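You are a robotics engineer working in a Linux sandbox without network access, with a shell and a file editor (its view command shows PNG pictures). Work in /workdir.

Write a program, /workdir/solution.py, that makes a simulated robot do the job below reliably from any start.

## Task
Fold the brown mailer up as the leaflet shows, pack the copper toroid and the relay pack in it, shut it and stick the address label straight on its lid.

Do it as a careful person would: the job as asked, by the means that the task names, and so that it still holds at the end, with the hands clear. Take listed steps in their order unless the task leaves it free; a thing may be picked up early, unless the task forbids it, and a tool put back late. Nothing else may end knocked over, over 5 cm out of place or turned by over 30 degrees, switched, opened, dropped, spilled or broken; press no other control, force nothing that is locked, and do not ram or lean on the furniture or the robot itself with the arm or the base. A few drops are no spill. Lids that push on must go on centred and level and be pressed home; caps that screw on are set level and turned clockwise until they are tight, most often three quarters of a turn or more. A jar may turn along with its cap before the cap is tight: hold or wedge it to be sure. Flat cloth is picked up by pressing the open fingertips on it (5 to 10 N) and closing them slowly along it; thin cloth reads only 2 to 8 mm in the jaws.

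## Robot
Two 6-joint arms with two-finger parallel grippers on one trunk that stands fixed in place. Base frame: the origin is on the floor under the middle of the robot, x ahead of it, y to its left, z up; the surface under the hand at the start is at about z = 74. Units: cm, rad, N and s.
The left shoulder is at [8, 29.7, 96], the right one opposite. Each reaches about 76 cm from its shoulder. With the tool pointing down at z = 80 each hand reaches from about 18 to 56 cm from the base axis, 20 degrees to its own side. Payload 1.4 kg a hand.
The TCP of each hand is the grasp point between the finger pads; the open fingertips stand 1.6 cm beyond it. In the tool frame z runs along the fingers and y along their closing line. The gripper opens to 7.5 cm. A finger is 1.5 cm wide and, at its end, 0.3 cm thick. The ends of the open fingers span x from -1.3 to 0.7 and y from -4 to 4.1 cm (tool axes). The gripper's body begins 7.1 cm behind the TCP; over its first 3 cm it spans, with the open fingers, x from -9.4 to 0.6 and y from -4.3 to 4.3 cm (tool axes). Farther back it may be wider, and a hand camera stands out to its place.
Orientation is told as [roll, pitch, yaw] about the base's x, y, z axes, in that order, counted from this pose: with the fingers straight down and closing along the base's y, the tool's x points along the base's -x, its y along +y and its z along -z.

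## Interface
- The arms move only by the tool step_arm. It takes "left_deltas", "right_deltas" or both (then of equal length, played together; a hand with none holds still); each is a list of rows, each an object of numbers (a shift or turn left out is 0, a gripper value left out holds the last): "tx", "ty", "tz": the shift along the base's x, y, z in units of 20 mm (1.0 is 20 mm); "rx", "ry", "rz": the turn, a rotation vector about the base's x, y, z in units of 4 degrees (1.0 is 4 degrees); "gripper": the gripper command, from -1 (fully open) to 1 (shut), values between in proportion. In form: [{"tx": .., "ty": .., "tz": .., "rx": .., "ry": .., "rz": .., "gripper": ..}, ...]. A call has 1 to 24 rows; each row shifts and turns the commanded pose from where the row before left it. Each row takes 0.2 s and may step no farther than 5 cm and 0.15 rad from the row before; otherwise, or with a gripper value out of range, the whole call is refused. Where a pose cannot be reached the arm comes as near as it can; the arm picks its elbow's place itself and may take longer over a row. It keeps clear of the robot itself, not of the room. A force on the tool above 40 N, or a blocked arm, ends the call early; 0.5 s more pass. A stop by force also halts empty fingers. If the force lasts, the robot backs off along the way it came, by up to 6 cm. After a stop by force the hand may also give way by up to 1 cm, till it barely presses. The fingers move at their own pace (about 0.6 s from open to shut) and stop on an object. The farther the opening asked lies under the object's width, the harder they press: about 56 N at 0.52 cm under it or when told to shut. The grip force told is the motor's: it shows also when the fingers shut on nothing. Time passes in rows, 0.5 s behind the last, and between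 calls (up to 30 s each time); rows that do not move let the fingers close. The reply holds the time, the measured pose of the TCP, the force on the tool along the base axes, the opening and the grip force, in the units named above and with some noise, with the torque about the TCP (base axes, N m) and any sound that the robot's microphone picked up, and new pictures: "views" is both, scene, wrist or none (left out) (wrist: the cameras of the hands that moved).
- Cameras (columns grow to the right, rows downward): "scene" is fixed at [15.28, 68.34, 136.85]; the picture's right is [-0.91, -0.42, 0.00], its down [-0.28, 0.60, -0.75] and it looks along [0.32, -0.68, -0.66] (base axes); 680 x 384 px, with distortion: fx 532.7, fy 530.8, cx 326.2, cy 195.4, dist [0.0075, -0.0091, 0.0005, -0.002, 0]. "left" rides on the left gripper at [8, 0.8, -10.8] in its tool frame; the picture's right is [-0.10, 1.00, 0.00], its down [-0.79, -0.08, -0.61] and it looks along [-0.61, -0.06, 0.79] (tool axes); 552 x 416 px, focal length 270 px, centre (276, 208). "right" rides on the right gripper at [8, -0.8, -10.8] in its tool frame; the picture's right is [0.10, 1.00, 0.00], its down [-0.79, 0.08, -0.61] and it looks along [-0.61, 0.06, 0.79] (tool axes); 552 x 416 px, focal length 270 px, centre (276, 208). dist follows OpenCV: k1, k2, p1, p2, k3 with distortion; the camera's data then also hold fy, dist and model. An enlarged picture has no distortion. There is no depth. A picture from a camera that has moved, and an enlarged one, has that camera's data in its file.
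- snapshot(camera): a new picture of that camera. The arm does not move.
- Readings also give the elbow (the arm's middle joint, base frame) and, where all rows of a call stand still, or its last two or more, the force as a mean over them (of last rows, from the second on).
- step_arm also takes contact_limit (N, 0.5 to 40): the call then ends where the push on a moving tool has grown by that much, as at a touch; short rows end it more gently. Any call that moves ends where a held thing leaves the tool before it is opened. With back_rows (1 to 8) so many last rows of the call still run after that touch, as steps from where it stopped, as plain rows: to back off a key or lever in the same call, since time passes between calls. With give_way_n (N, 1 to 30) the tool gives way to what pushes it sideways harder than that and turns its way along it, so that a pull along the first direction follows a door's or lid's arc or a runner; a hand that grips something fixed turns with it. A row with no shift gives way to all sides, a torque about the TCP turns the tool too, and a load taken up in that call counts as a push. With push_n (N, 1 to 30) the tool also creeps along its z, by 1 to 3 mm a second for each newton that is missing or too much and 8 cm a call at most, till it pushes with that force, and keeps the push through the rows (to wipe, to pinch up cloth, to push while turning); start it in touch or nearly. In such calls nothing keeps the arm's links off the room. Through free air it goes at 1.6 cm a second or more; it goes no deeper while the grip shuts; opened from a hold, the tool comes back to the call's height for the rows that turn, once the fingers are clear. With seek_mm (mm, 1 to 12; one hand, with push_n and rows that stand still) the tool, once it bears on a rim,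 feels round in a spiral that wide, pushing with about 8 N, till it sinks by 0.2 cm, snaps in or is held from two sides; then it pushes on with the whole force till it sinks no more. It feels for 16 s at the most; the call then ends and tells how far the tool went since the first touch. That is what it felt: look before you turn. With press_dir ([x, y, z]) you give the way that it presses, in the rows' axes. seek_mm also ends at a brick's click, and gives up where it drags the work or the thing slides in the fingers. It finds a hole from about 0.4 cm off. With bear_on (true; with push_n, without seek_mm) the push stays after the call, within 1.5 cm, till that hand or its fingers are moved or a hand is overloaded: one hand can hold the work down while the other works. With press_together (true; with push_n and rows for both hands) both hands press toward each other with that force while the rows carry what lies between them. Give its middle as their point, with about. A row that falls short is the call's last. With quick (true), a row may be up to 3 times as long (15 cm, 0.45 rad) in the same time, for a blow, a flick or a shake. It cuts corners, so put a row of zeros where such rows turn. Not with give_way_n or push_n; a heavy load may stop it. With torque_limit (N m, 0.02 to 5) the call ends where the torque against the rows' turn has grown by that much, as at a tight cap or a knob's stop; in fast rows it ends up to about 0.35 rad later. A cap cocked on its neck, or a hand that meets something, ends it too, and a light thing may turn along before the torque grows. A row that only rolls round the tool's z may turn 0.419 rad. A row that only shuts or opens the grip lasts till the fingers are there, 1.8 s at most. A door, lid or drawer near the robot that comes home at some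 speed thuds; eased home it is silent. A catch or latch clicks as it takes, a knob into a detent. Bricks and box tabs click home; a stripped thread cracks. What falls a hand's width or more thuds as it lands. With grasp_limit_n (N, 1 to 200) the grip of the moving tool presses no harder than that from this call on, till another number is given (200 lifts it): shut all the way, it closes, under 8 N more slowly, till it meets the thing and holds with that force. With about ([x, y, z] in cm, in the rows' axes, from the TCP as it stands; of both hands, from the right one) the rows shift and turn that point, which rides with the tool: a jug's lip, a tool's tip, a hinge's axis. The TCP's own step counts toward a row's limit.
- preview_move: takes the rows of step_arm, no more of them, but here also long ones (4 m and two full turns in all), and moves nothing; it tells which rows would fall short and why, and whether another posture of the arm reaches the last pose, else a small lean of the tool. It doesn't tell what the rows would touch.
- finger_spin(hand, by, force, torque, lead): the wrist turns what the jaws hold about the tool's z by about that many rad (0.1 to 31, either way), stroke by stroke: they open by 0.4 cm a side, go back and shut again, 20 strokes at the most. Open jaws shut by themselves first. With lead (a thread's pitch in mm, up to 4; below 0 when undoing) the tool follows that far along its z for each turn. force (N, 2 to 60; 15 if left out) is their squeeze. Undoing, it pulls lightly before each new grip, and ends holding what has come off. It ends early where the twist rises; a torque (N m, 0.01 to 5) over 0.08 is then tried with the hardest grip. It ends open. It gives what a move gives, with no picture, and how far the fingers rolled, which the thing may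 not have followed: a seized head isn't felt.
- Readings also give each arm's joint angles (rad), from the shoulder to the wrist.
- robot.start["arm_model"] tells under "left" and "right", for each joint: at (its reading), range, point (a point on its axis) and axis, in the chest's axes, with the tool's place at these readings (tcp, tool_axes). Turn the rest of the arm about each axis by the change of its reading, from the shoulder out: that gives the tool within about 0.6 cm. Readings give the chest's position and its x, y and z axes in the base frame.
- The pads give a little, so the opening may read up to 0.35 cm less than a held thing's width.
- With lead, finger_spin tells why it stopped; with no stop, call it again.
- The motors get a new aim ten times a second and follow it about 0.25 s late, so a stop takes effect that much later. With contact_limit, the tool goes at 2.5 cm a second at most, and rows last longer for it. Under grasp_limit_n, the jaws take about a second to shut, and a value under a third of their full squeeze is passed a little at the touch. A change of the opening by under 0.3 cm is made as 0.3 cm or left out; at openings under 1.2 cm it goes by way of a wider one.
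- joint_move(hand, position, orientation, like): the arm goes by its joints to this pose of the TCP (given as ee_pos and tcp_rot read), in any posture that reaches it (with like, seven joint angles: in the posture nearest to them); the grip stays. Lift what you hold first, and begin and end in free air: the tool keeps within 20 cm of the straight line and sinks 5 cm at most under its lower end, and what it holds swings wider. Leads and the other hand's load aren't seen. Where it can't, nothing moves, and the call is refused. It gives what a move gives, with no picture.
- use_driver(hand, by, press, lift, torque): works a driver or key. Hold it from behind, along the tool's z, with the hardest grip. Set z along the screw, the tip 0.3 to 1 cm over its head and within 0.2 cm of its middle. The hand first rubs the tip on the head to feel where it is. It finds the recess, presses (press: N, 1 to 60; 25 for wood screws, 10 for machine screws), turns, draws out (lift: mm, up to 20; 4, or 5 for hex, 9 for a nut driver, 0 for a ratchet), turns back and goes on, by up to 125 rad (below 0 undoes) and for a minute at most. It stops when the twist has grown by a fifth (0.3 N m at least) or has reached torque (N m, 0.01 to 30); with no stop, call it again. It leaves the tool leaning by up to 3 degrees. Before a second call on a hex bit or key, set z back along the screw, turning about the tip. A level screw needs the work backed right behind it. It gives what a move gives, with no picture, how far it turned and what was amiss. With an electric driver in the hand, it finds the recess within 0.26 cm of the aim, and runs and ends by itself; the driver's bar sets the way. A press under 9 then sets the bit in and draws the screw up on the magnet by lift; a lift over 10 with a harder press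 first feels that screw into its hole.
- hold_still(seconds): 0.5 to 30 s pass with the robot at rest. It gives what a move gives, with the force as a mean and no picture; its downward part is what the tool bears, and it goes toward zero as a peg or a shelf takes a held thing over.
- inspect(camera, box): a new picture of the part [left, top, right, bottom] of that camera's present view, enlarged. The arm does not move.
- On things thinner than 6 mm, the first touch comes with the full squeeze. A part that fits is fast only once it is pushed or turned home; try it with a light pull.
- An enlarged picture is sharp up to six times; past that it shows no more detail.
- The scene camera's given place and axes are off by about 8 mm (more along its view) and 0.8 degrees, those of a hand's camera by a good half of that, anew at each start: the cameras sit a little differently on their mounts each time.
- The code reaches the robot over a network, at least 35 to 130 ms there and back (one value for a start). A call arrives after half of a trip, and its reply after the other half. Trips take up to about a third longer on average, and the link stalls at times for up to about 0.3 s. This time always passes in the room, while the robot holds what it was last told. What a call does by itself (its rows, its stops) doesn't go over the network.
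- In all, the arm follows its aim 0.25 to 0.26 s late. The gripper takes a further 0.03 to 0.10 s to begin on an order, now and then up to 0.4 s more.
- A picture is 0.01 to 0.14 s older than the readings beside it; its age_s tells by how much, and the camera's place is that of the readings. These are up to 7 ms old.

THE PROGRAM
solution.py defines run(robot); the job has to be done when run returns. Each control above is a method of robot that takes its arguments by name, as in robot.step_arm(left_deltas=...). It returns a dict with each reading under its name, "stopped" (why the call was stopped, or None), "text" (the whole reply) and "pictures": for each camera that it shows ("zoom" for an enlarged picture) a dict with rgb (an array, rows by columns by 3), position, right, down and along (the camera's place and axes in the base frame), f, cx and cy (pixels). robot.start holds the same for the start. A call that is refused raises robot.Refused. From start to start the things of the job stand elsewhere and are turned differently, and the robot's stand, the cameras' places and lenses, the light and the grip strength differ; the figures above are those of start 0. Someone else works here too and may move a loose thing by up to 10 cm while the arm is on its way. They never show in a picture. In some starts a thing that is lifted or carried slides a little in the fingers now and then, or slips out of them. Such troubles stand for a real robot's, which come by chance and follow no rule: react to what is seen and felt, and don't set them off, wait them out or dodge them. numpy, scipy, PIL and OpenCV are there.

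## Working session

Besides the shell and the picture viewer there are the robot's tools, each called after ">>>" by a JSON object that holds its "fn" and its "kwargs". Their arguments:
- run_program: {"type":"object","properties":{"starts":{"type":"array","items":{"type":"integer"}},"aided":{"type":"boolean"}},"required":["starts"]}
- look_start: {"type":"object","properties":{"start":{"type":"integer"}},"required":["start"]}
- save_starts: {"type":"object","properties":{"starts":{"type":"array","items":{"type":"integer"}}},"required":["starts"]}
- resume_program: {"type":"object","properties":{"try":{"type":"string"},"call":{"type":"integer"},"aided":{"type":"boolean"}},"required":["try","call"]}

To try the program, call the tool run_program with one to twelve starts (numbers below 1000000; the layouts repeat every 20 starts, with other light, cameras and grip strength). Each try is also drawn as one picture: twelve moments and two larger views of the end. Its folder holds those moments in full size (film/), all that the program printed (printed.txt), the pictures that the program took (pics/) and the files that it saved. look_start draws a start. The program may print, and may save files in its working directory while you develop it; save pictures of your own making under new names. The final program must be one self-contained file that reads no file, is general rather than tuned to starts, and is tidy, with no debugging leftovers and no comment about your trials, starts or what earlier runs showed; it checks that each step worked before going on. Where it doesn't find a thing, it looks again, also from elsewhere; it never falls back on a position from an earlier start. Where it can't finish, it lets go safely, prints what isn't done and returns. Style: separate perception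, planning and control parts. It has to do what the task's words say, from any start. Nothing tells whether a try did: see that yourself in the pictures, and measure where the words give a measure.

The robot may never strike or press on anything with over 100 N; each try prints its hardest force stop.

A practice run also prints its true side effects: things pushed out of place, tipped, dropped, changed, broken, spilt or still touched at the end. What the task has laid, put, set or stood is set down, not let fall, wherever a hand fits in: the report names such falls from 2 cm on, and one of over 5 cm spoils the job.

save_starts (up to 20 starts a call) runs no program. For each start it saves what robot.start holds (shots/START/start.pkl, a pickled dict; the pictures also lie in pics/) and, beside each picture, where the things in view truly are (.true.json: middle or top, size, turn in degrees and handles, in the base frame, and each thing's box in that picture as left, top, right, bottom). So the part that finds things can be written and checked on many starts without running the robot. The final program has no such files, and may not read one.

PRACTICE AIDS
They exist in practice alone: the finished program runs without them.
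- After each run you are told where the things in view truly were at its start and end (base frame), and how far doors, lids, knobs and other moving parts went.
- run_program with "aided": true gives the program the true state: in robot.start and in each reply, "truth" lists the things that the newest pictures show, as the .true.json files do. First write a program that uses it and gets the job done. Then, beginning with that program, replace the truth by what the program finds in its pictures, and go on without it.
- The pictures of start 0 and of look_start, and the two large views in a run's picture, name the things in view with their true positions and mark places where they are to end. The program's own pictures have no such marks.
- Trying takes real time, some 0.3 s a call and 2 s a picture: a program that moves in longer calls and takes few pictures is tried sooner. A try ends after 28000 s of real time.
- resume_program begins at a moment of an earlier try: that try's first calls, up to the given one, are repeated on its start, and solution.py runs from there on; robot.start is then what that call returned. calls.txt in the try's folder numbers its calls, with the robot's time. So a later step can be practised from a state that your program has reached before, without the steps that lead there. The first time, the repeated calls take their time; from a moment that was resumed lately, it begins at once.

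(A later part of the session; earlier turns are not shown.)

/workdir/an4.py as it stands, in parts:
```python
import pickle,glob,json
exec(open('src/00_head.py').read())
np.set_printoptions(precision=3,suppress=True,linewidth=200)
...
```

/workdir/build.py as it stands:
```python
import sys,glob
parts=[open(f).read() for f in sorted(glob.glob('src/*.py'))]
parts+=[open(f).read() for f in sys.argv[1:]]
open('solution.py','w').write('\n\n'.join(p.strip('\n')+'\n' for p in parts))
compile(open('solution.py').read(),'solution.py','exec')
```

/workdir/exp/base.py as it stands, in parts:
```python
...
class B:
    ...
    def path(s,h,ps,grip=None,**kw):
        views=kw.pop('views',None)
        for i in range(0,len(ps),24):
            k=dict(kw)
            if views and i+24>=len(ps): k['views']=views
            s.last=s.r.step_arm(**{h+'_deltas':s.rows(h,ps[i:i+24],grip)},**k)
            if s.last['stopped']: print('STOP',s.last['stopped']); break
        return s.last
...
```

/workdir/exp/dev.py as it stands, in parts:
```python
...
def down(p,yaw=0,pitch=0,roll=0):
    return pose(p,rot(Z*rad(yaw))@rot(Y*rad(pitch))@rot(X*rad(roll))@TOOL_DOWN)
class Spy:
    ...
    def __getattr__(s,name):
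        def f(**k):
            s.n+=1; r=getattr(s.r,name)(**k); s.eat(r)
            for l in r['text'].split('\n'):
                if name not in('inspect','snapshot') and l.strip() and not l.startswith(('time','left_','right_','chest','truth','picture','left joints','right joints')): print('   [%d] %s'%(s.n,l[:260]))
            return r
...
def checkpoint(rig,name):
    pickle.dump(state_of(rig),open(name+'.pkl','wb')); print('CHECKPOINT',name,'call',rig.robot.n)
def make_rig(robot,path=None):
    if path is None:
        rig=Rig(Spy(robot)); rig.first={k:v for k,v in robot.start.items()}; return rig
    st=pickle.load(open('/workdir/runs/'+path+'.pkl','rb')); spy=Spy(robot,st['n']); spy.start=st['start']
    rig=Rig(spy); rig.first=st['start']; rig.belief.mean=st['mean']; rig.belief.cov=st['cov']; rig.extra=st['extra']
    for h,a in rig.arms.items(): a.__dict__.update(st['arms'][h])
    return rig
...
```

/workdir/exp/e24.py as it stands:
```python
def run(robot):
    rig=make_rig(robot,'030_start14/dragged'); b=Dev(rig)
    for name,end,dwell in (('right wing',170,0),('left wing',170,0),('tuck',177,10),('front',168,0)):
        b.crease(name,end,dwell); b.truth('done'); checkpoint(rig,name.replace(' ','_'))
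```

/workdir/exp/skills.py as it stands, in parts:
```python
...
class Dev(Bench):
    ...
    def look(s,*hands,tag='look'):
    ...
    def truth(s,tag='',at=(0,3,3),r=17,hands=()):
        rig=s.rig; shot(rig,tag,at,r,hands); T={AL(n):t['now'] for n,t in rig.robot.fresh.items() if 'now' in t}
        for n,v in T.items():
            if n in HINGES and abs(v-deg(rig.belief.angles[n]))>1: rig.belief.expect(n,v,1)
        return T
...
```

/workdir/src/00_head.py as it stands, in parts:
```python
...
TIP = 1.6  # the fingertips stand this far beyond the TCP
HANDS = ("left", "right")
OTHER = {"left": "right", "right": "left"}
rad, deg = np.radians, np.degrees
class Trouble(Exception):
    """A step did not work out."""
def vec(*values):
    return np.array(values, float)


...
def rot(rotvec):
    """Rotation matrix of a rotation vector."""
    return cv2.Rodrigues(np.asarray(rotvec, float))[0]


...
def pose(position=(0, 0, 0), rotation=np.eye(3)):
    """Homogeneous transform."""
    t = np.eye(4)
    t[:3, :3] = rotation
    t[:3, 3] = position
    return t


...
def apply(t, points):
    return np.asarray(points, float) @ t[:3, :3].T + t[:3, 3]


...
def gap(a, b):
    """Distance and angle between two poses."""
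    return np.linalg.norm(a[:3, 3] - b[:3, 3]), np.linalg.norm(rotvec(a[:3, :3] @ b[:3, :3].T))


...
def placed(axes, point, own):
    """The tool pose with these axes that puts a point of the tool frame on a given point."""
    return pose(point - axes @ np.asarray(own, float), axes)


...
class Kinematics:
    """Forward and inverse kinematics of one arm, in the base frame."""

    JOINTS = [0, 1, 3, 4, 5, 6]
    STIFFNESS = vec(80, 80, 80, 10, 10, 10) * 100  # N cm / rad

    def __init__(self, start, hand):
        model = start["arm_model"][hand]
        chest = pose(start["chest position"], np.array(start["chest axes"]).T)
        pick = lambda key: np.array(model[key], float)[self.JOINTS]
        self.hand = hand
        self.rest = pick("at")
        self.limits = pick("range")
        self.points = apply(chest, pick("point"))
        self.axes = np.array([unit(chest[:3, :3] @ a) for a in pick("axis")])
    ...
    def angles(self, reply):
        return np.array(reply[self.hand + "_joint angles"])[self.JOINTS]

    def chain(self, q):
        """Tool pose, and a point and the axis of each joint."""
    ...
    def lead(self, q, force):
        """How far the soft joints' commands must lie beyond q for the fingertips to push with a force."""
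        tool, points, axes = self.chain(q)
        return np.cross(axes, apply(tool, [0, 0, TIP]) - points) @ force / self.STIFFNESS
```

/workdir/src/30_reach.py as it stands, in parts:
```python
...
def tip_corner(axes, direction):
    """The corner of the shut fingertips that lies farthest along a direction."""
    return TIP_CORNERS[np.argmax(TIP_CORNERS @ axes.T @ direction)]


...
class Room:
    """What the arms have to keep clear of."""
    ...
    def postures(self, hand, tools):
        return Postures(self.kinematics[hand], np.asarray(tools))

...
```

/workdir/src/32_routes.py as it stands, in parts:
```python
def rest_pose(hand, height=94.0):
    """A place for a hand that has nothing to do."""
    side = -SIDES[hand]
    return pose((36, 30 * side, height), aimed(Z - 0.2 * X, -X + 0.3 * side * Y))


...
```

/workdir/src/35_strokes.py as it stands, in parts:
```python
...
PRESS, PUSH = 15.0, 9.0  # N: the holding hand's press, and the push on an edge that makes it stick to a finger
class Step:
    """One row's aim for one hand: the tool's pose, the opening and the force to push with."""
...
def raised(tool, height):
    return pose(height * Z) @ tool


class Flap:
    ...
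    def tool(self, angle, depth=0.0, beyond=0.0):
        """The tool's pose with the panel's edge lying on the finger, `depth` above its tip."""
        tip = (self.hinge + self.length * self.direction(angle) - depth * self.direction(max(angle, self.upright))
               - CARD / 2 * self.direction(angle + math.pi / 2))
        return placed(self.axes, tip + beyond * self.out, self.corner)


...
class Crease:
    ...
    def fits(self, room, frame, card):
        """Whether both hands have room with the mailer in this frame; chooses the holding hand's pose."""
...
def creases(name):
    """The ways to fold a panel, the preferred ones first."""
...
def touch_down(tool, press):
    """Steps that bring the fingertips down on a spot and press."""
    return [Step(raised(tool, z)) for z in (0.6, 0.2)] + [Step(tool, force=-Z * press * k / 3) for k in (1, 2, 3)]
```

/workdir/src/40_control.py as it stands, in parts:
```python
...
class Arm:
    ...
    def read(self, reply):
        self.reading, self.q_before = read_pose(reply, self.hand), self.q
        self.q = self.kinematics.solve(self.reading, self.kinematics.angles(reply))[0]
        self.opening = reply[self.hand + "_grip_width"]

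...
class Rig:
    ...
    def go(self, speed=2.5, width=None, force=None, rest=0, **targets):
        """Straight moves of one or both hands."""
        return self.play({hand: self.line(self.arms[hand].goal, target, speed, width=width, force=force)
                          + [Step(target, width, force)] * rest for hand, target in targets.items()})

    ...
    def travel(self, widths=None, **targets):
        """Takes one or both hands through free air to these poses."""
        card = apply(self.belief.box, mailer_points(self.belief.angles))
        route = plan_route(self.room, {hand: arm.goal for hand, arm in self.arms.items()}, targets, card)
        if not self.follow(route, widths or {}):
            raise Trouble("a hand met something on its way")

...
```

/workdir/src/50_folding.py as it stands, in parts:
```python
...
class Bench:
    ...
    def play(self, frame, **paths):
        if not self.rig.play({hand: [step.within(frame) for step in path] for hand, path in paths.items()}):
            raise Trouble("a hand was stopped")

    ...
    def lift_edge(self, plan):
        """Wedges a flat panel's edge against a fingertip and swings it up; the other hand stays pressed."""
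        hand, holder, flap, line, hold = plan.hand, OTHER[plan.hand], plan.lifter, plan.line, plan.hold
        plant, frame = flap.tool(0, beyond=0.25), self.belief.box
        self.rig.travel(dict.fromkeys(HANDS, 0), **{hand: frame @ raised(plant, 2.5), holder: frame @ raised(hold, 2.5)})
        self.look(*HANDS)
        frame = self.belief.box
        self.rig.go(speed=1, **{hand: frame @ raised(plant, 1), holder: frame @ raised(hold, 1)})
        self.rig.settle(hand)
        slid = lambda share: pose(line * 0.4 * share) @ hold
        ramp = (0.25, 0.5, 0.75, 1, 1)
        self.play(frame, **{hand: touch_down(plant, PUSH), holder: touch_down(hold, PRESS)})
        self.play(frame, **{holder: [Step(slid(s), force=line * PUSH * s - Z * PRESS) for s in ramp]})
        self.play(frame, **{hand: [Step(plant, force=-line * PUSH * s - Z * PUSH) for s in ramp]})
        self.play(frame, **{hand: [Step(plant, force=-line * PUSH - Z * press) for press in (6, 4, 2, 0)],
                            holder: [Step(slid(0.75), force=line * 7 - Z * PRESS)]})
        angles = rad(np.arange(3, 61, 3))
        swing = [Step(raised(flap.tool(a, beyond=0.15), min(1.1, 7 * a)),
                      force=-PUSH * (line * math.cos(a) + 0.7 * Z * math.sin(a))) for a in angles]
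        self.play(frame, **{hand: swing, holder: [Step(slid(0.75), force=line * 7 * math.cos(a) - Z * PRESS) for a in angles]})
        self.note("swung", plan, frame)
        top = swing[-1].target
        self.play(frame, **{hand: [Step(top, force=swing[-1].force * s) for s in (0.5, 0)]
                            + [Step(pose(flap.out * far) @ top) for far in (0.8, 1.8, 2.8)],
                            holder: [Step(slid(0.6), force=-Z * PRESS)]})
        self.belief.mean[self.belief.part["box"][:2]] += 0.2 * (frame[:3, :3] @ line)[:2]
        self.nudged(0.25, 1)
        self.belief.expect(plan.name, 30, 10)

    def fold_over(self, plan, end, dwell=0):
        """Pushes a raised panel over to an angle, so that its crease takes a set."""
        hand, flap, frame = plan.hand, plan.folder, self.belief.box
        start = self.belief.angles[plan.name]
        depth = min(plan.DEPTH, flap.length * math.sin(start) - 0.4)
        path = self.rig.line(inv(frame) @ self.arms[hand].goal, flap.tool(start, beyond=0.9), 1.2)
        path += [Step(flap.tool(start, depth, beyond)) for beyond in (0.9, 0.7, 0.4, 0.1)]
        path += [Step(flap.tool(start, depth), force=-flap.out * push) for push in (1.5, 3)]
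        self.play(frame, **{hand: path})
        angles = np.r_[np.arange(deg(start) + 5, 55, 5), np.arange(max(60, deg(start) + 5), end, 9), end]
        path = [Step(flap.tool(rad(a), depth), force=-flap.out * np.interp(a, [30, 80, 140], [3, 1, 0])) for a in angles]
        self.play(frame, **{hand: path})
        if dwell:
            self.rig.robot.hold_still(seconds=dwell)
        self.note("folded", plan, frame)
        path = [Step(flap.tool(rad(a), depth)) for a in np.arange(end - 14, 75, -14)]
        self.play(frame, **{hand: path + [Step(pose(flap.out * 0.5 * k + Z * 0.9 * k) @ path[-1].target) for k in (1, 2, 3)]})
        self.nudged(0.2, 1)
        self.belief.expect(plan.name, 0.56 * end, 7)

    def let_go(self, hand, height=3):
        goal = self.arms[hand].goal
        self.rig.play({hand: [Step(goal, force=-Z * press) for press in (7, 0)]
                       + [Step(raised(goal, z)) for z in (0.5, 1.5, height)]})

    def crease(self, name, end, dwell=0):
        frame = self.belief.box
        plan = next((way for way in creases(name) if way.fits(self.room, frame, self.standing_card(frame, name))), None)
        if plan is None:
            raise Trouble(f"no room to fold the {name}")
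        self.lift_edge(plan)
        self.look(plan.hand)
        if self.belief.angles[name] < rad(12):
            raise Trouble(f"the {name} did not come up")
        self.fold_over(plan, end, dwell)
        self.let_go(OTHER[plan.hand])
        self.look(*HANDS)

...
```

>>> {"fn": "resume_program", "kwargs": {"try": "030_start14", "call": 36, "aided": true}}

```text
start 14: the program crashed; ended at 85 s after 15 calls; force stops 0; side effects: order left back ear is still touched; picture: runs/037_start14/film.png
truly, at the start (base frame, cm): brown mailer middle [38.2, 2.4, 74.1], turned -85.0 degrees; copper toroid middle [48.5, 26.3, 74.8], turned 20.0 degrees; brown mailer inside top [38.6, 2.4, 74.3], turned -85.0 degrees; relay pack middle [32.5, 27.2, 74.8], turned -124.0 degrees; address label middle [57.9, -29.0, 81.6], turned -109.0 degrees; brown mailer left wall top middle [36.9, 17.1, 74.1], turned to -0.0 degrees (shut 90.0, open 0.0); brown mailer left inner wall middle [36.7, 20.1, 74.1], turned to -0.0 degrees (shut 90.0, open 0.0); brown mailer left outer wall middle [37.2, 14.0, 74.1], turned to -0.0 degrees (shut 90.0, open 0.0); brown mailer right front ear middle [32.0, -8.7, 74.1], turned to -0.0 degrees (shut 90.0, open 0.0); brown mailer left front ear middle [30.2, 12.1, 74.1], turned to -0.0 degrees (shut 90.0, open 0.0); brown mailer front wall middle [31.0, 1.7, 74.1], turned to 0.0 degrees (shut 90.0, open 0.0); brown mailer left back ear middle [44.5, 13.4, 74.1], turned to 0.0 degrees (shut 90.0, open 0.0); brown mailer right outer wall middle [39.3, -9.2, 74.1], turned to -0.0 degrees (shut 90.0, open 0.0); brown mailer right wall top middle [39.5, -12.4, 74.1], turned to -0.0 degrees (shut 90.0, open 0.0); brown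 mailer right inner wall middle [39.8, -15.4, 74.1], turned to -0.0 degrees (shut 90.0, open 0.0); brown mailer left lid wing middle [51.8, 13.3, 74.1], turned to 0.0 degrees (shut 90.0, open 0.0)
truly, at the end (base frame, cm): brown mailer middle [34.4, -1.4, 74.2], turned -96.0 degrees; copper toroid middle [48.5, 26.3, 74.8], turned 20.0 degrees; brown mailer inside top [34.8, -1.4, 74.3], turned -96.0 degrees; relay pack middle [32.5, 27.2, 74.8], turned -124.0 degrees; address label middle [57.9, -29.0, 81.6], turned -109.0 degrees; brown mailer left back ear middle [42.6, 8.2, 74.1], turned to -0.1 degrees (shut 90.0, open 0.0); brown mailer right lid wing middle [47.8, -12.5, 74.4], turned to 7.6 degrees (shut 90.0, open 0.0); brown mailer left lid wing middle [49.8, 6.7, 74.2], turned to 0.1 degrees (shut 90.0, open 0.0); brown mailer left outer wall middle [35.6, 10.2, 74.2], turned to 0.1 degrees (shut 90.0, open 0.0); brown mailer left wall top middle [35.9, 13.3, 74.2], turned to 0.2 degrees (shut 90.0, open 0.0); brown mailer right back ear middle [40.4, -12.5, 74.2], turned to 0.1 degrees (shut 90.0, open 0.0); brown mailer back wall middle [41.7, -2.2, 74.1], turned to 0.0 degrees (shut 90.0, open 0.0); brown mailer left inner wall middle [36.2, 16.3, 74.2], turned to -0.0 degrees (shut 90.0, open 0.0); brown mailer lid middle [48.8, -2.9, 74.1], turned to 0.0 degrees (shut 90.0, open 0.0); brown mailer left front ear middle [28.3, 9.7, 74.2], turned to 0.0 degrees (shut 90.0, open 0.0); brown mailer tuck flap middle [55.6, -3.6, 74.2], turned to -0.0 degrees (shut 90.0, open 0.0)
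truly, parts that move: brown mailer left wall top turns from 90 (shut) to 0 (open) degrees: -0 at the start, -0 to 0.2 on the way, 0.2 at the end; brown mailer left inner wall turns from 90 (shut) to 0 (open) degrees: -0 at the start, -0 to -0 on the way, -0 at the end; brown mailer left outer wall turns from 90 (shut) to 0 (open) degrees: -0 at the start, -0 to 0.1 on the way, 0.1 at the end; brown mailer right front ear turns from 90 (shut) to 0 (open) degrees: -0 at the start, -0 to 0.1 on the way, 0.1 at the end; brown mailer left front ear turns from 90 (shut) to 0 (open) degrees: -0 at the start, -0 to -0 on the way, 0 at the end; brown mailer front wall turns from 90 (shut) to 0 (open) degrees: 0 at the start, 0 to 0 on the way, 0 at the end; brown mailer left back ear turns from 90 (shut) to 0 (open) degrees: 0 at the start, -0.1 to 0.1 on the way, -0.1 at the end; brown mailer right outer wall turns from 90 (shut) to 0 (open) degrees: -0 at the start, -0 to -0 on the way, -0 at the end
1 look n 176 box 34.26 -1.16 -95.7 true [34.3, -1.1, 74.2] -96.0 0  t 67.9
   swung right wing right tip r 3.39/4.74 angle 98 true 7.6 hold [-10.37   8.11   0.36]
2 look n 70 box 34.40 -1.43 -96.1 true [34.4, -1.4, 74.2] -96.0 0 rg=7/8 t 84.7
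Traceback (most recent call last):
  File "solution.py", line 1205, in run
    b.crease(name,end,dwell); b.truth('done'); checkpoint(rig,name.replace(' ','_'))
    ~~~~~~~~^^^^^^^^^^^^^^^^
  File "solution.py", line 1078, in crease
    raise Trouble(f"the {name} did not come up")
<run_path>.Trouble: the right wing did not come up
```

```bash
cd /workdir && python3 - <<'EOF'
import re
s=open('src/50_folding.py').read()
s=s.replace('''        plant, frame = flap.tool(0, beyond=0.25), self.belief.box
        self.rig.travel(dict.fromkeys(HANDS, 0), **{hand: frame @ raised(plant, 2.5), holder: frame @ raised(hold, 2.5)})
        self.look(*HANDS)
        frame = self.belief.box
        self.rig.go(speed=1, **{hand: frame @ raised(plant, 1), holder: frame @ raised(hold, 1)})
''','''        frame = self.belief.box
        self.rig.travel(dict.fromkeys(HANDS, 0), **{hand: frame @ raised(flap.tool(0, beyond=0.8), 2.5),
                                                    holder: frame @ raised(hold, 2.5)})
        self.look(*HANDS)
        frame, start = self.belief.box, max(self.belief.angles[plan.name], 0)
        depth = flap.length * math.sin(start) / math.sin(flap.upright)
        plant = flap.tool(start, depth, 0.25)
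        self.rig.go(speed=1, **{hand: frame @ raised(plant, 1), holder: frame @ raised(hold, 1)})
''')
s=s.replace('''        angles = rad(np.arange(3, 61, 3))
        swing = [Step(raised(flap.tool(a, beyond=0.15), min(1.1, 7 * a)),''','''        angles = np.arange(start + rad(2), rad(56), rad(2.5))
        swing = [Step(raised(flap.tool(a, depth, 0.15), min(1.1, 7 * (a - start))),''')
s=s.replace('''        self.play(frame, **{hand: swing, holder: [Step(slid(0.75), force=line * 7 * math.cos(a) - Z * PRESS) for a in angles]})''','''        self.play(frame, **{hand: swing})''')
s=s.replace('''        self.lift_edge(plan)
        self.look(plan.hand)
        if self.belief.angles[name] < rad(12):
            raise Trouble(f"the {name} did not come up")
''','''        for attempt in range(5):
            self.lift_edge(plan)
            self.look(plan.hand)
            if self.belief.angles[name] > rad(14):
                break
            self.let_go(OTHER[plan.hand])
        else:
            raise Trouble(f"the {name} did not come up")
''')
open('src/50_folding.py','w').write(s)
EOF
python3 build.py exp/dev.py exp/skills.py exp/e24.py
```

```text
(no output)
```

>>> {"fn": "resume_program", "kwargs": {"try": "030_start14", "call": 36, "aided": true}}

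```text
start 14: the program crashed; ended at 183 s after 91 calls; force stops 0; side effects: order is still touched; order flap is still touched; picture: runs/038_start14/film.png
truly, at the start (base frame, cm): brown mailer middle [38.2, 2.4, 74.1], turned -85.0 degrees; copper toroid middle [48.5, 26.3, 74.8], turned 20.0 degrees; brown mailer inside top [38.6, 2.4, 74.3], turned -85.0 degrees; relay pack middle [32.5, 27.2, 74.8], turned -124.0 degrees; address label middle [57.9, -29.0, 81.6], turned -109.0 degrees; brown mailer left wall top middle [36.9, 17.1, 74.1], turned to -0.0 degrees (shut 90.0, open 0.0); brown mailer left inner wall middle [36.7, 20.1, 74.1], turned to -0.0 degrees (shut 90.0, open 0.0); brown mailer left outer wall middle [37.2, 14.0, 74.1], turned to -0.0 degrees (shut 90.0, open 0.0); brown mailer right front ear middle [32.0, -8.7, 74.1], turned to -0.0 degrees (shut 90.0, open 0.0); brown mailer left front ear middle [30.2, 12.1, 74.1], turned to -0.0 degrees (shut 90.0, open 0.0); brown mailer front wall middle [31.0, 1.7, 74.1], turned to 0.0 degrees (shut 90.0, open 0.0); brown mailer left back ear middle [44.5, 13.4, 74.1], turned to 0.0 degrees (shut 90.0, open 0.0); brown mailer right outer wall middle [39.3, -9.2, 74.1], turned to -0.0 degrees (shut 90.0, open 0.0); brown mailer right wall top middle [39.5, -12.4, 74.1], turned to -0.0 degrees (shut 90.0, open 0.0); brown mailer right inner wall middle [39.8, -15.4, 74.1], turned to -0.0 degrees (shut 90.0, open 0.0); brown mailer left lid wing middle [51.8, 13.3, 74.1], turned to 0.0 degrees (shut 90.0, open 0.0)
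truly, at the end (base frame, cm): brown mailer middle [35.0, -1.3, 74.1], turned -95.0 degrees; copper toroid middle [48.5, 26.3, 74.8], turned 20.0 degrees; brown mailer inside top [35.4, -1.4, 74.3], turned -95.0 degrees; relay pack middle [32.5, 27.2, 74.8], turned -124.0 degrees; address label middle [57.9, -29.0, 81.6], turned -109.0 degrees; brown mailer tuck flap middle [56.2, -3.3, 74.1], turned to -0.0 degrees (shut 90.0, open 0.0); brown mailer front wall middle [27.7, -0.7, 74.2], turned to 0.1 degrees (shut 90.0, open 0.0); brown mailer back wall middle [42.3, -2.0, 74.2], turned to 0.0 degrees (shut 90.0, open 0.0); brown mailer right lid wing middle [48.7, -10.7, 76.1], turned to 81.6 degrees (shut 90.0, open 0.0); brown mailer right outer wall middle [33.9, -12.9, 74.2], turned to 0.6 degrees (shut 90.0, open 0.0); brown mailer lid middle [49.4, -2.7, 74.2], turned to -0.0 degrees (shut 90.0, open 0.0); brown mailer right front ear middle [26.8, -11.1, 74.2], turned to 0.5 degrees (shut 90.0, open 0.0); brown mailer right back ear middle [41.1, -12.4, 74.2], turned to 0.0 degrees (shut 90.0, open 0.0); brown mailer left front ear middle [28.8, 9.7, 74.2], turned to 0.6 degrees (shut 90.0, open 0.0); brown mailer right wall top middle [33.6, -16.1, 74.2], turned to 0.1 degrees (shut 90.0, open 0.0); brown mailer left outer wall middle [36.1, 10.3, 74.2], turned to 0.3 degrees (shut 90.0, open 0.0)
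truly, parts that move: brown mailer left wall top turns from 90 (shut) to 0 (open) degrees: -0 at the start, -0 to 0.2 on the way, 0.2 at the end; brown mailer left inner wall turns from 90 (shut) to 0 (open) degrees: -0 at the start, -0 to -0 on the way, -0 at the end; brown mailer left outer wall turns from 90 (shut) to 0 (open) degrees: -0 at the start, -0 to 1 on the way, 0.3 at the end; brown mailer right front ear turns from 90 (shut) to 0 (open) degrees: -0 at the start, -0 to 0.5 on the way, 0.5 at the end; brown mailer left front ear turns from 90 (shut) to 0 (open) degrees: -0 at the start, -0 to 0.7 on the way, 0.6 at the end; brown mailer front wall turns from 90 (shut) to 0 (open) degrees: 0 at the start, 0 to 0.1 on the way, 0.1 at the end; brown mailer left back ear turns from 90 (shut) to 0 (open) degrees: 0 at the start, -0.1 to 0.1 on the way, 0.1 at the end; brown mailer right outer wall turns from 90 (shut) to 0 (open) degrees: -0 at the start, -0 to 0.6 on the way, 0.6 at the end
   swung right wing right tip r 4.15/4.74 angle 58 true 68.9 hold [-10.37   8.11   0.36]
4 look n 66 box 34.47 -1.66 -96.2 true [34.5, -1.8, 74.2] -96.0 0 lfe=0/0 lo=1/0 lg=0/0 rg=32/33 t 106.2
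   folded right wing right tip r 3.44/4.74 angle 155 true 156.2 hold [-10.37   8.11   0.36]
5 look n 190 box 34.52 -1.62 -95.7 true [34.5, -1.8, 74.2] -96.0 0 lfe=0/0 lo=0/0 lg=0/0 rg=81/81 t 117.9
6 done [34.5, -1.8, 74.2] -96.0 0 lfe=0 llw=0 low=0 rlw=81
CHECKPOINT right_wing call 77
7 look n 155 box 34.44 -1.76 -95.8 true [34.5, -1.8, 74.2] -96.0 0 lo=0/0 lg=0/0 rg=81/81 t 121.1
   swung left wing left tip r 2.89/4.74 angle 95 true 8.8 hold [9.89 7.64 0.36]
8 look n 54 box 34.57 -1.49 -95.3 true [34.7, -1.6, 74.2] -95.0 0 lg=8/8 rg=81/81 t 139.4
9 look n 164 box 34.62 -1.65 -95.2 true [34.7, -1.6, 74.2] -95.0 0 lg=8/7 rg=81/81 t 142.1
   swung left wing left tip r 4.19/4.74 angle 46 true 56.9 hold [9.89 7.64 0.36]
10 look n 45 box 34.82 -1.56 -94.7 true [34.8, -1.3, 74.2] -95.0 0 lg=25/25 rg=81/81 t 159.6
   folded left wing left tip r 2.86/4.74 angle 162 true 163.2 hold [9.89 7.64 0.36]
11 look n 187 box 34.80 -1.31 -95.3 true [34.9, -1.3, 74.2] -95.0 0 lg=84/84 rg=81/81 t 171.4
12 done [34.9, -1.3, 74.2] -95.0 0 llw=84 rlw=81
CHECKPOINT left_wing call 118
13 look n 162 box 34.80 -1.30 -95.3 true [34.9, -1.3, 74.2] -95.0 0 rg=81/81 t 174.6
   [127] stops so far: 1
   [127] stopped in row 5 (right hand): the arm was blocked (hand on something outside); the commanded pose is now the measured one
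stopped: stopped in row 5 (right hand): the arm was blocked (hand on something outside); the commanded pose is now the measured one
Traceback (most recent call last):
  File "solution.py", line 1212, in run
    b.crease(name,end,dwell); b.truth('done'); checkpoint(rig,name.replace(' ','_'))
    ~~~~~~~~^^^^^^^^^^^^^^^^
  File "solution.py", line 1079, in crease
    self.lift_edge(plan)
    ~~~~~~~~~~~~~~^^^^^^
  File "solution.py", line 1032, in lift_edge
    self.play(frame, **{hand: [Step(plant, force=-line * PUSH * s - Z * PUSH) for s in ramp]})
    ~~~~~~~~~^^^^^^^^^^^^^^^^^^^^^^^^^^^^^^^^^^^^^^^^^^^^^^^^^^^^^^^^^^^^^^^^^^^^^^^^^^^^^^^^^
  File "solution.py", line 1000, in play
    raise Trouble("a hand was stopped")
<run_path>.Trouble: a hand was stopped
```

```bash
cd /workdir && cat > an8.py <<'EOF'
import pickle,glob,time,sys
for f in sorted(glob.glob('src/*.py')): exec(open(f).read())
np.set_printoptions(precision=1,suppress=True,linewidth=200)
st=pickle.load(open('shots/14/start.pkl','rb')); room=Room({h:Kinematics(st,h) for h in HANDS})
F=pose((34.8,-1.3,74),rot(Z*rad(-95.3)))
for name in ('right wing','left wing','tuck','front'):
  c=next(c for c in creases(name) if c.fits(room,F,None))
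  for who,T,f in (('work',c.lifter.tool(0),-c.line*9-Z*9),('work',c.lifter.tool(0),-c.line*9),('hold',c.hold,c.line*9-Z*15)):
    h=c.hand if who=='work' else OTHER[c.hand]; K=room.kinematics[h]; q=room.postures(h,F@T).q; l=K.lead(q,F[:3,:3]@f); d,a=gap(K.chain(q)[0],K.chain(q+l)[0])
    print(name,who,h,'q',deg(q),'lead',deg(l),'%.1f cm %.1f deg'%(d,deg(a)))
EOF
python3 an8.py; grep -l blocked runs/*/printed.txt; tail -5 runs/038_start14/calls.txt | cut -c1-300
```

```text
right wing work right q [ 25.   64.1  59.1  56.9 112.9  28.3] lead [  3.    2.5   0.9  -4.5 -11.6   2.8] 6.7 cm 11.8 deg
right wing work right q [ 25.   64.1  59.1  56.9 112.9  28.3] lead [ 3.  -0.3 -0.4 -2.5 -8.9  2. ] 5.3 cm 9.8 deg
right wing hold left q [ 29.   41.1 102.   16.9  84.4 -15. ] lead [ 2.   3.5  0.8 -4.8 -6.3  1.2] 4.2 cm 7.1 deg
left wing work left q [ 31.5  62.5  62.7  43.5 116.3  19.8] lead [  3.2   2.9   1.3  -1.2 -12.2   2.8] 7.5 cm 12.9 deg
left wing work left q [ 31.5  62.5  62.7  43.5 116.3  19.8] lead [ 3.2 -0.2 -0.3 -1.6 -8.8  2. ] 5.6 cm 10.0 deg
left wing hold right q [ 26.   35.1 113.2  12.   83.4 -17.9] lead [ 1.6  3.   0.3 -6.1 -5.3  0.8] 3.3 cm 6.5 deg
tuck work right q [20.7 61.  67.2 21.9 89.1 29.8] lead [ 2.   4.8  4.  15.6 -4.2 -0.4] 13.3 cm 24.9 deg
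tuck work right q [20.7 61.  67.2 21.9 89.1 29.8] lead [ 2.   1.2  1.9 10.7 -5.3  0.2] 7.6 cm 15.2 deg
tuck hold left q [ 46.6  38.1 109.2  11.9  90.6  48.4] lead [-1.8  3.3  0.5 -4.9  8.6 -0.6] 4.6 cm 9.4 deg
front work left q [ 48.   41.8 103.1  43.4  69.6 -47.1] lead [ -1.4   0.8  -1.4 -13.9   7.   -2.9] 7.5 cm 16.9 deg
front work left q [ 48.   41.8 103.1  43.4  69.6 -47.1] lead [ -1.4  -1.1  -2.2 -10.4   5.3  -2.1] 6.9 cm 15.3 deg
front hold right q [21.5 64.5 66.5 33.  55.  26.5] lead [ 2.5  6.3  4.4 11.   4.6 -2. ] 11.8 cm 21.5 deg
runs/008_start0/printed.txt
runs/038_start14/printed.txt
123 176.8 s step_arm
124 177.8 s step_arm
125 179.4 s step_arm
126 181.0 s step_arm
127 183.1 s step_arm
```

View /workdir/runs/038_start14/film.png

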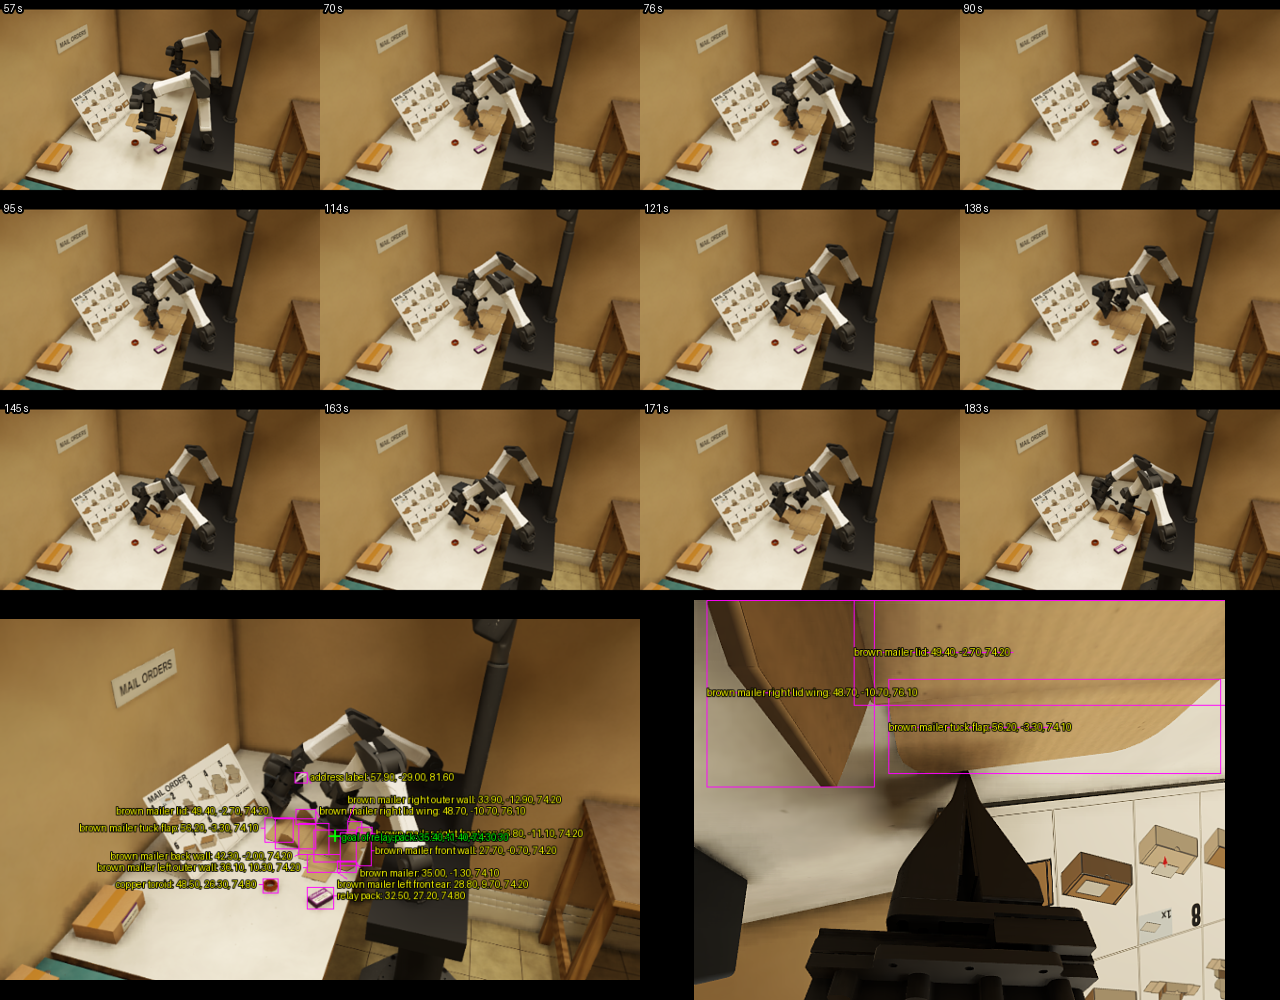

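```bash
cd /workdir && cat > exp/e25.py <<'EOF'
def run(robot):
    rig=make_rig(robot,'038_start14/left_wing'); b=Dev(rig)
    rig.travel(left=rest_pose('left'),right=rest_pose('right'))
    for p,yaw,pitch,roll,d in (((45,-27,74),0,-30,0,(0,0,-1)),((40,-30,74),0,0,0,(0,.6,-1)),((40,-30,74),0,0,0,(.6,0,-1)),((40,-30,74),0,0,0,(0,0,-1))):
        A=down(0,yaw,pitch,roll)[:3,:3]; T=placed(A,vec(*p),tip_corner(A,-Z)); rig.travel(right=raised(T,2)); arm=rig.arms['right']
        rig.play({'right':touch_down(T,6)})
        for f in range(8,40,2):
            ok=rig.play({'right':[Step(T,force=vec(*d)*f)]*2}); c=arm.kinematics.chain(arm.sent)[0]; dd,aa=gap(c,arm.reading)
            if not ok or f>=38: print('STOP at',f,'prev',last,'now',deg(arm.sent-arm.q),'%.1f cm %.1f deg'%(dd,deg(aa)),rig.reply['right_wrist_force']); break
            last=(deg(arm.sent-arm.q),round(dd,1),round(deg(aa),1),rig.reply['right_wrist_force'])
        rig.play({'right':[Step(raised(T,z)) for z in (0,0,1,3)]})
EOF
python3 build.py exp/dev.py exp/skills.py exp/e25.py
```

```text
(no output)
```

>>> {"fn": "resume_program", "kwargs": {"try": "038_start14", "call": 118, "aided": true}}

```text
start 14: the program ran to its end; ended at 244 s after 68 calls; force stops 2, the hardest at 40 N; side effects: none; picture: runs/039_start14/film.png
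truly, at the start (base frame, cm): brown mailer middle [38.2, 2.4, 74.1], turned -85.0 degrees; copper toroid middle [48.5, 26.3, 74.8], turned 20.0 degrees; brown mailer inside top [38.6, 2.4, 74.3], turned -85.0 degrees; relay pack middle [32.5, 27.2, 74.8], turned -124.0 degrees; address label middle [57.9, -29.0, 81.6], turned -109.0 degrees; brown mailer left wall top middle [36.9, 17.1, 74.1], turned to -0.0 degrees (shut 90.0, open 0.0); brown mailer left inner wall middle [36.7, 20.1, 74.1], turned to -0.0 degrees (shut 90.0, open 0.0); brown mailer left outer wall middle [37.2, 14.0, 74.1], turned to -0.0 degrees (shut 90.0, open 0.0); brown mailer right front ear middle [32.0, -8.7, 74.1], turned to -0.0 degrees (shut 90.0, open 0.0); brown mailer left front ear middle [30.2, 12.1, 74.1], turned to -0.0 degrees (shut 90.0, open 0.0); brown mailer front wall middle [31.0, 1.7, 74.1], turned to 0.0 degrees (shut 90.0, open 0.0); brown mailer left back ear middle [44.5, 13.4, 74.1], turned to 0.0 degrees (shut 90.0, open 0.0); brown mailer right outer wall middle [39.3, -9.2, 74.1], turned to -0.0 degrees (shut 90.0, open 0.0); brown mailer right wall top middle [39.5, -12.4, 74.1], turned to -0.0 degrees (shut 90.0, open 0.0); brown mailer right inner wall middle [39.8, -15.4, 74.1], turned to -0.0 degrees (shut 90.0, open 0.0); brown mailer left lid wing middle [51.8, 13.3, 74.1], turned to 0.0 degrees (shut 90.0, open 0.0)
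truly, at the end (base frame, cm): brown mailer middle [34.9, -1.3, 74.2], turned -95.0 degrees; copper toroid middle [48.5, 26.3, 74.8], turned 20.0 degrees; brown mailer inside top [35.3, -1.4, 74.3], turned -95.0 degrees; relay pack middle [32.5, 27.2, 74.8], turned -124.0 degrees; brown mailer right inner wall middle [33.2, -19.1, 74.3], turned to -0.0 degrees (shut 90.0, open 0.0); brown mailer right wall top middle [33.5, -16.0, 74.2], turned to 0.1 degrees (shut 90.0, open 0.0); brown mailer right back ear middle [41.0, -12.4, 74.2], turned to -0.0 degrees (shut 90.0, open 0.0); brown mailer right outer wall middle [33.8, -12.9, 74.2], turned to 0.6 degrees (shut 90.0, open 0.0); brown mailer right lid wing middle [48.6, -10.6, 76.1], turned to 81.6 degrees (shut 90.0, open 0.0); label feeder middle [63.3, -30.9, 77.7], turned -109.0 degrees; brown mailer right front ear middle [26.7, -11.0, 74.2], turned to 0.5 degrees (shut 90.0, open 0.0); brown mailer left inner wall middle [36.5, 16.4, 74.2], turned to -0.0 degrees (shut 90.0, open 0.0); brown mailer left wall top middle [36.3, 13.4, 74.2], turned to 0.2 degrees (shut 90.0, open 0.0); brown mailer back wall middle [42.2, -2.0, 74.2], turned to -0.0 degrees (shut 90.0, open 0.0); brown mailer left outer wall middle [36.0, 10.3, 74.2], turned to 0.2 degrees (shut 90.0, open 0.0); brown mailer lid middle [49.3, -2.7, 74.2], turned to 0.0 degrees (shut 90.0, open 0.0)
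truly, parts that move: brown mailer left wall top turns from 90 (shut) to 0 (open) degrees: -0 at the start, -0 to 0.2 on the way, 0.2 at the end; brown mailer left inner wall turns from 90 (shut) to 0 (open) degrees: -0 at the start, -0 to -0 on the way, -0 at the end; brown mailer left outer wall turns from 90 (shut) to 0 (open) degrees: -0 at the start, -0 to 1 on the way, 0.2 at the end; brown mailer right front ear turns from 90 (shut) to 0 (open) degrees: -0 at the start, -0 to 0.5 on the way, 0.5 at the end; brown mailer left front ear turns from 90 (shut) to 0 (open) degrees: -0 at the start, -0 to 0.7 on the way, 0.6 at the end; brown mailer front wall turns from 90 (shut) to 0 (open) degrees: 0 at the start, 0 to 0 on the way, 0 at the end; brown mailer left back ear turns from 90 (shut) to 0 (open) degrees: 0 at the start, -0.1 to 0.1 on the way, 0.1 at the end; brown mailer right outer wall turns from 90 (shut) to 0 (open) degrees: -0 at the start, -0 to 0.6 on the way, 0.6 at the end
rdest at 40 N
   [155] stops so far: 3, the hardest at 40 N
   [155] stopped in row 4 (right hand): the force on the tool passed its limit at 40 N (the readings are from after the stop); the commanded pose is now the measured one
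stopped: stopped in row 4 (right hand): the force on the tool passed its limit at 40 N (the readings are from after the stop); the commanded pose is now the measured one
   [156] stops so far: 3, the hardest at 40 N
   [157] stops so far: 3, the hardest at 40 N
   [158] stops so far: 3, the hardest at 40 N
   [159] stops so far: 3, the hardest at 40 N
   [160] stops so far: 3, the hardest at 40 N
   [161] stops so far: 3, the hardest at 40 N
   [162] stops so far: 3, the hardest at 40 N
   [163] stops so far: 3, the hardest at 40 N
   [164] stops so far: 3, the hardest at 40 N
   [165] stops so far: 3, the hardest at 40 N
   [166] stops so far: 4, the hardest at 40 N
   [166] stopped in row 1 (right hand): the arm was blocked (hand on something outside); the commanded pose is now the measured one
stopped: stopped in row 1 (right hand): the arm was blocked (hand on something outside); the commanded pose is now the measured one
STOP at 28 prev (array([ -0.52,   4.03,  -3.01, -28.14,   1.22,  -0.13]), np.float64(12.6), np.float64(27.2), [-17.9, 1.5, 26.7]) now [ -0.37   4.56  -3.08 -31.57   1.59  -0.18] 13.8 cm 30.1 deg [-0.3, 0.7, 3.0]
   [167] stops so far: 4, the hardest at 40 N
   [168] stops so far: 4, the hardest at 40 N
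   [169] stops so far: 4, the hardest at 40 N
   [170] stops so far: 4, the hardest at 40 N
   [171] stops so far: 4, the hardest at 40 N
   [172] stops so far: 4, the hardest at 40 N
   [173] stops so far: 4, the hardest at 40 N
   [174] stops so far: 4, the hardest at 40 N
   [175] stops so far: 4, the hardest at 40 N
   [176] stops so far: 4, the hardest at 40 N
   [177] stops so far: 4, the hardest at 40 N
   [178] stops so far: 4, the hardest at 40 N
   [179] stops so far: 4, the hardest at 40 N
   [180] stops so far: 4, the hardest at 40 N
   [181] stops so far: 4, the hardest at 40 N
   [182] stops so far: 4, the hardest at 40 N
   [183] stops so far: 4, the hardest at 40 N
   [184] stops so far: 4, the hardest at 40 N
   [185] stops so far: 4, the hardest at 40 N
STOP at 38 prev (array([ 0.26,  8.48,  3.63, -8.08,  1.57, -0.78]), np.float64(6.6), np.float64(4.4), [-1.5, -0.4, 36.3]) now [ 0.3   8.91  3.81 -8.5   1.64 -0.74] 6.9 cm 4.6 deg [-1.6, -0.2, 39.1]
   [186] stops so far: 4, the hardest at 40 N
```

```bash
cd /workdir && grep -E "STOP|stopped in" runs/039_start14/printed.txt | cut -c1-250; sed -i "s/'truth','picture',/'truth','picture','stops so far',/" exp/dev.py
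```

```text
   [137] stopped in row 1 (right hand): the arm was blocked (hand on something outside); the commanded pose is now the measured one
stopped: stopped in row 1 (right hand): the arm was blocked (hand on something outside); the commanded pose is now the measured one
STOP at 38 prev (array([ 0.15,  9.9 ,  6.4 , 17.03, -0.04, -0.45]), np.float64(17.8), np.float64(33.4), [1.0, -0.3, 37.1]) now [-0.05 11.58  7.3  18.67  0.18 -0.64] 20.1 cm 37.6 deg [-0.1, 0.6, 3.5]
   [152] stopped in row 2 (right hand): the force on the tool passed its limit at 40 N (the readings are from after the stop); the commanded pose is now the measured one
stopped: stopped in row 2 (right hand): the force on the tool passed its limit at 40 N (the readings are from after the stop); the commanded pose is now the measured one
STOP at 30 prev (array([  3.98,   6.23,   3.18,  -8.89, -16.85,   4.36]), np.float64(8.3), np.float64(16.7), [-2.7, -17.3, 34.6]) now [  4.34   7.72   3.7   -9.68 -18.36   4.6 ] 9.4 cm 18.4 deg [0.4, 0.0, 5.1]
   [155] stopped in row 4 (right hand): the force on the tool passed its limit at 40 N (the readings are from after the stop); the commanded pose is now the measured one
stopped: stopped in row 4 (right hand): the force on the tool passed its limit at 40 N (the readings are from after the stop); the commanded pose is now the measured one
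   [166] stopped in row 1 (right hand): the arm was blocked (hand on something outside); the commanded pose is now the measured one
stopped: stopped in row 1 (right hand): the arm was blocked (hand on something outside); the commanded pose is now the measured one
STOP at 28 prev (array([ -0.52,   4.03,  -3.01, -28.14,   1.22,  -0.13]), np.float64(12.6), np.float64(27.2), [-17.9, 1.5, 26.7]) now [ -0.37   4.56  -3.08 -31.57   1.59  -0.18] 13.8 cm 30.1 deg [-0.3, 0.7, 3.0]
STOP at 38 prev (array([ 0.26,  8.48,  3.63, -8.08,  1.57, -0.78]), np.float64(6.6), np.float64(4.4), [-1.5, -0.4, 36.3]) now [ 0.3   8.91  3.81 -8.5   1.64 -0.74] 6.9 cm 4.6 deg [-1.6, -0.2, 39.1]
```

```bash
cd /workdir && python3 - <<'EOF'
s=open('src/00_head.py').read()
s=s.replace('''        return np.cross(axes, apply(tool, [0, 0, TIP]) - points) @ force / self.STIFFNESS
''','''        levers = np.cross(axes, apply(tool, [0, 0, TIP]) - points)
        lead = levers @ force / self.STIFFNESS
        return lead * min(1.0, self.LONGEST_LEAD / (np.linalg.norm(lead @ levers) + 1e-9))
''').replace('''# N cm / rad
''','''# N cm / rad
    LONGEST_LEAD = 10.5  # with its command farther off, an arm counts as blocked
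''')
open('src/00_head.py','w').write(s)
s=open('src/50_folding.py').read()
s=s.replace("force=-line * PUSH * s - Z * PUSH) for s in ramp]","force=-line * PUSH * s - Z * PUSH * (1 - 0.4 * s)) for s in ramp]").replace("for press in (6, 4, 2, 0)]","for press in (4, 2.5, 1, 0)]")
s=s.replace("""        path = [Step(flap.tool(rad(a), depth), force=-flap.out * np.interp(a, [30, 80, 140], [3, 1, 0])) for a in angles]
        self.play(frame, **{hand: path})""","""        path = [Step(flap.tool(rad(a), depth), force=-flap.out * np.interp(a, [30, 80, 140], [3, 1, 0])
                     - Z * np.interp(a, [140, 175], [0, 6])) for a in angles]
        self.play(frame, **{hand: path + path[-1:]})""")
open('src/50_folding.py','w').write(s)
EOF
cat > exp/e24.py <<'EOF'
def run(robot):
    rig=make_rig(robot,'038_start14/left_wing'); b=Dev(rig)
    for name,end,dwell in (('tuck',178,10),('front',172,0)):
        b.crease(name,end,dwell); b.truth('done'); checkpoint(rig,name.replace(' ','_'))
EOF
python3 build.py exp/dev.py exp/skills.py exp/e24.py
```

```text
(no output)
```

>>> {"fn": "resume_program", "kwargs": {"try": "038_start14", "call": 118, "aided": true}}

```text
start 14: the program crashed; ended at 223 s after 43 calls; force stops 0; side effects: order is still touched; picture: runs/040_start14/film.png
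truly, at the start (base frame, cm): brown mailer middle [38.2, 2.4, 74.1], turned -85.0 degrees; copper toroid middle [48.5, 26.3, 74.8], turned 20.0 degrees; brown mailer inside top [38.6, 2.4, 74.3], turned -85.0 degrees; relay pack middle [32.5, 27.2, 74.8], turned -124.0 degrees; address label middle [57.9, -29.0, 81.6], turned -109.0 degrees; brown mailer left wall top middle [36.9, 17.1, 74.1], turned to -0.0 degrees (shut 90.0, open 0.0); brown mailer left inner wall middle [36.7, 20.1, 74.1], turned to -0.0 degrees (shut 90.0, open 0.0); brown mailer left outer wall middle [37.2, 14.0, 74.1], turned to -0.0 degrees (shut 90.0, open 0.0); brown mailer right front ear middle [32.0, -8.7, 74.1], turned to -0.0 degrees (shut 90.0, open 0.0); brown mailer left front ear middle [30.2, 12.1, 74.1], turned to -0.0 degrees (shut 90.0, open 0.0); brown mailer front wall middle [31.0, 1.7, 74.1], turned to 0.0 degrees (shut 90.0, open 0.0); brown mailer left back ear middle [44.5, 13.4, 74.1], turned to 0.0 degrees (shut 90.0, open 0.0); brown mailer right outer wall middle [39.3, -9.2, 74.1], turned to -0.0 degrees (shut 90.0, open 0.0); brown mailer right wall top middle [39.5, -12.4, 74.1], turned to -0.0 degrees (shut 90.0, open 0.0); brown mailer right inner wall middle [39.8, -15.4, 74.1], turned to -0.0 degrees (shut 90.0, open 0.0); brown mailer left lid wing middle [51.8, 13.3, 74.1], turned to 0.0 degrees (shut 90.0, open 0.0)
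truly, at the end (base frame, cm): brown mailer middle [34.8, -1.3, 74.1], turned -96.0 degrees; copper toroid middle [48.5, 26.3, 74.8], turned 20.0 degrees; brown mailer inside top [35.2, -1.3, 74.3], turned -96.0 degrees; relay pack middle [32.5, 27.2, 74.8], turned -124.0 degrees; address label middle [57.9, -29.0, 81.6], turned -109.0 degrees; brown mailer tuck flap middle [56.1, -3.4, 74.2], turned to 0.0 degrees (shut 90.0, open 0.0); brown mailer front wall middle [27.6, -0.6, 74.2], turned to 0.3 degrees (shut 90.0, open 0.0); brown mailer back wall middle [42.2, -2.0, 74.2], turned to 0.2 degrees (shut 90.0, open 0.0); brown mailer right outer wall middle [33.7, -12.9, 74.2], turned to 0.4 degrees (shut 90.0, open 0.0); brown mailer right lid wing middle [48.5, -10.6, 76.2], turned to 81.6 degrees (shut 90.0, open 0.0); brown mailer right front ear middle [26.7, -11.0, 74.2], turned to 0.5 degrees (shut 90.0, open 0.0); brown mailer lid middle [49.3, -2.7, 74.2], turned to 0.1 degrees (shut 90.0, open 0.0); brown mailer right back ear middle [41.0, -12.4, 74.2], turned to 0.1 degrees (shut 90.0, open 0.0); brown mailer left front ear middle [28.7, 9.8, 74.2], turned to 0.6 degrees (shut 90.0, open 0.0); brown mailer left outer wall middle [36.0, 10.3, 74.2], turned to 0.2 degrees (shut 90.0, open 0.0); brown mailer right wall top middle [33.4, -16.0, 74.2], turned to 0.1 degrees (shut 90.0, open 0.0)
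truly, parts that move: brown mailer left wall top turns from 90 (shut) to 0 (open) degrees: -0 at the start, -0 to -0 on the way, -0 at the end; brown mailer left inner wall turns from 90 (shut) to 0 (open) degrees: -0 at the start, -0 to -0 on the way, -0 at the end; brown mailer left outer wall turns from 90 (shut) to 0 (open) degrees: -0 at the start, -0 to 0.2 on the way, 0.2 at the end; brown mailer right front ear turns from 90 (shut) to 0 (open) degrees: -0 at the start, -0 to 0.5 on the way, 0.5 at the end; brown mailer left front ear turns from 90 (shut) to 0 (open) degrees: -0 at the start, -0 to 0.6 on the way, 0.6 at the end; brown mailer front wall turns from 90 (shut) to 0 (open) degrees: 0 at the start, 0 to 0.3 on the way, 0.3 at the end; brown mailer left back ear turns from 90 (shut) to 0 (open) degrees: 0 at the start, 0 to 0.1 on the way, 0.1 at the end; brown mailer right outer wall turns from 90 (shut) to 0 (open) degrees: -0 at the start, -0 to 0.6 on the way, 0.4 at the end
1 look n 173 box 34.74 -1.29 -95.4 true [34.9, -1.3, 74.2] -95.0 0 rg=81/81 t 174.7
   swung tuck right tip r 3.10/5.14 angle 174 true 0.1 hold [ 2.18 -1.4   0.37]
2 look n 49 box 34.84 -1.40 -95.1 true [34.8, -1.3, 74.1] -96.0 0 rg=81/81 t 192.9
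3 look n 190 box 34.79 -1.22 -95.4 true [34.8, -1.3, 74.2] -96.0 0 rg=81/81 t 195.4
   swung tuck right tip r 3.38/5.14 angle 176 true 0.0 hold [ 2.18 -1.4   0.37]
4 look n 48 box 34.86 -1.29 -95.3 true [34.8, -1.3, 74.1] -96.0 0 rg=81/81 t 213.8
5 look n 191 box 34.83 -1.25 -95.4 true [34.8, -1.3, 74.2] -96.0 0 rg=81/81 t 216.4
   [161] left hand out of reach, approached as far as the arm can: row 5 (row 5: the arm would meet the robot's body; short by 0.3 cm and 0.017 rad)
Traceback (most recent call last):
  File "solution.py", line 1216, in run
    b.crease(name,end,dwell); b.truth('done'); checkpoint(rig,name.replace(' ','_'))
    ~~~~~~~~^^^^^^^^^^^^^^^^
  File "solution.py", line 1083, in crease
    self.lift_edge(plan)
    ~~~~~~~~~~~~~~^^^^^^
  File "solution.py", line 1033, in lift_edge
    self.play(frame, **{hand: touch_down(plant, PUSH), holder: touch_down(hold, PRESS)})
    ~~~~~~~~~^^^^^^^^^^^^^^^^^^^^^^^^^^^^^^^^^^^^^^^^^^^^^^^^^^^^^^^^^^^^^^^^^^^^^^^^^^^
  File "solution.py", line 1002, in play
    if not self.rig.play({hand: [step.within(frame) for step in path] for hand, path in paths.items()}):
           ~~~~~~~~~~~~~^^^^^^^^^^^^^^^^^^^^^^^^^^^^^^^^^^^^^^^^^^^^^^^^^^^^^^^^^^^^^^^^^^^^^^^^^^^^^^^
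  File "solution.py", line 932, in play
    if not self.send(rows, **options):
           ~~~~~~~~~^^^^^^^^^^^^^^^^^
  File "solution.py", line 912, in send
    raise Trouble("a move fell short")
<run_path>.Trouble: a move fell short
```

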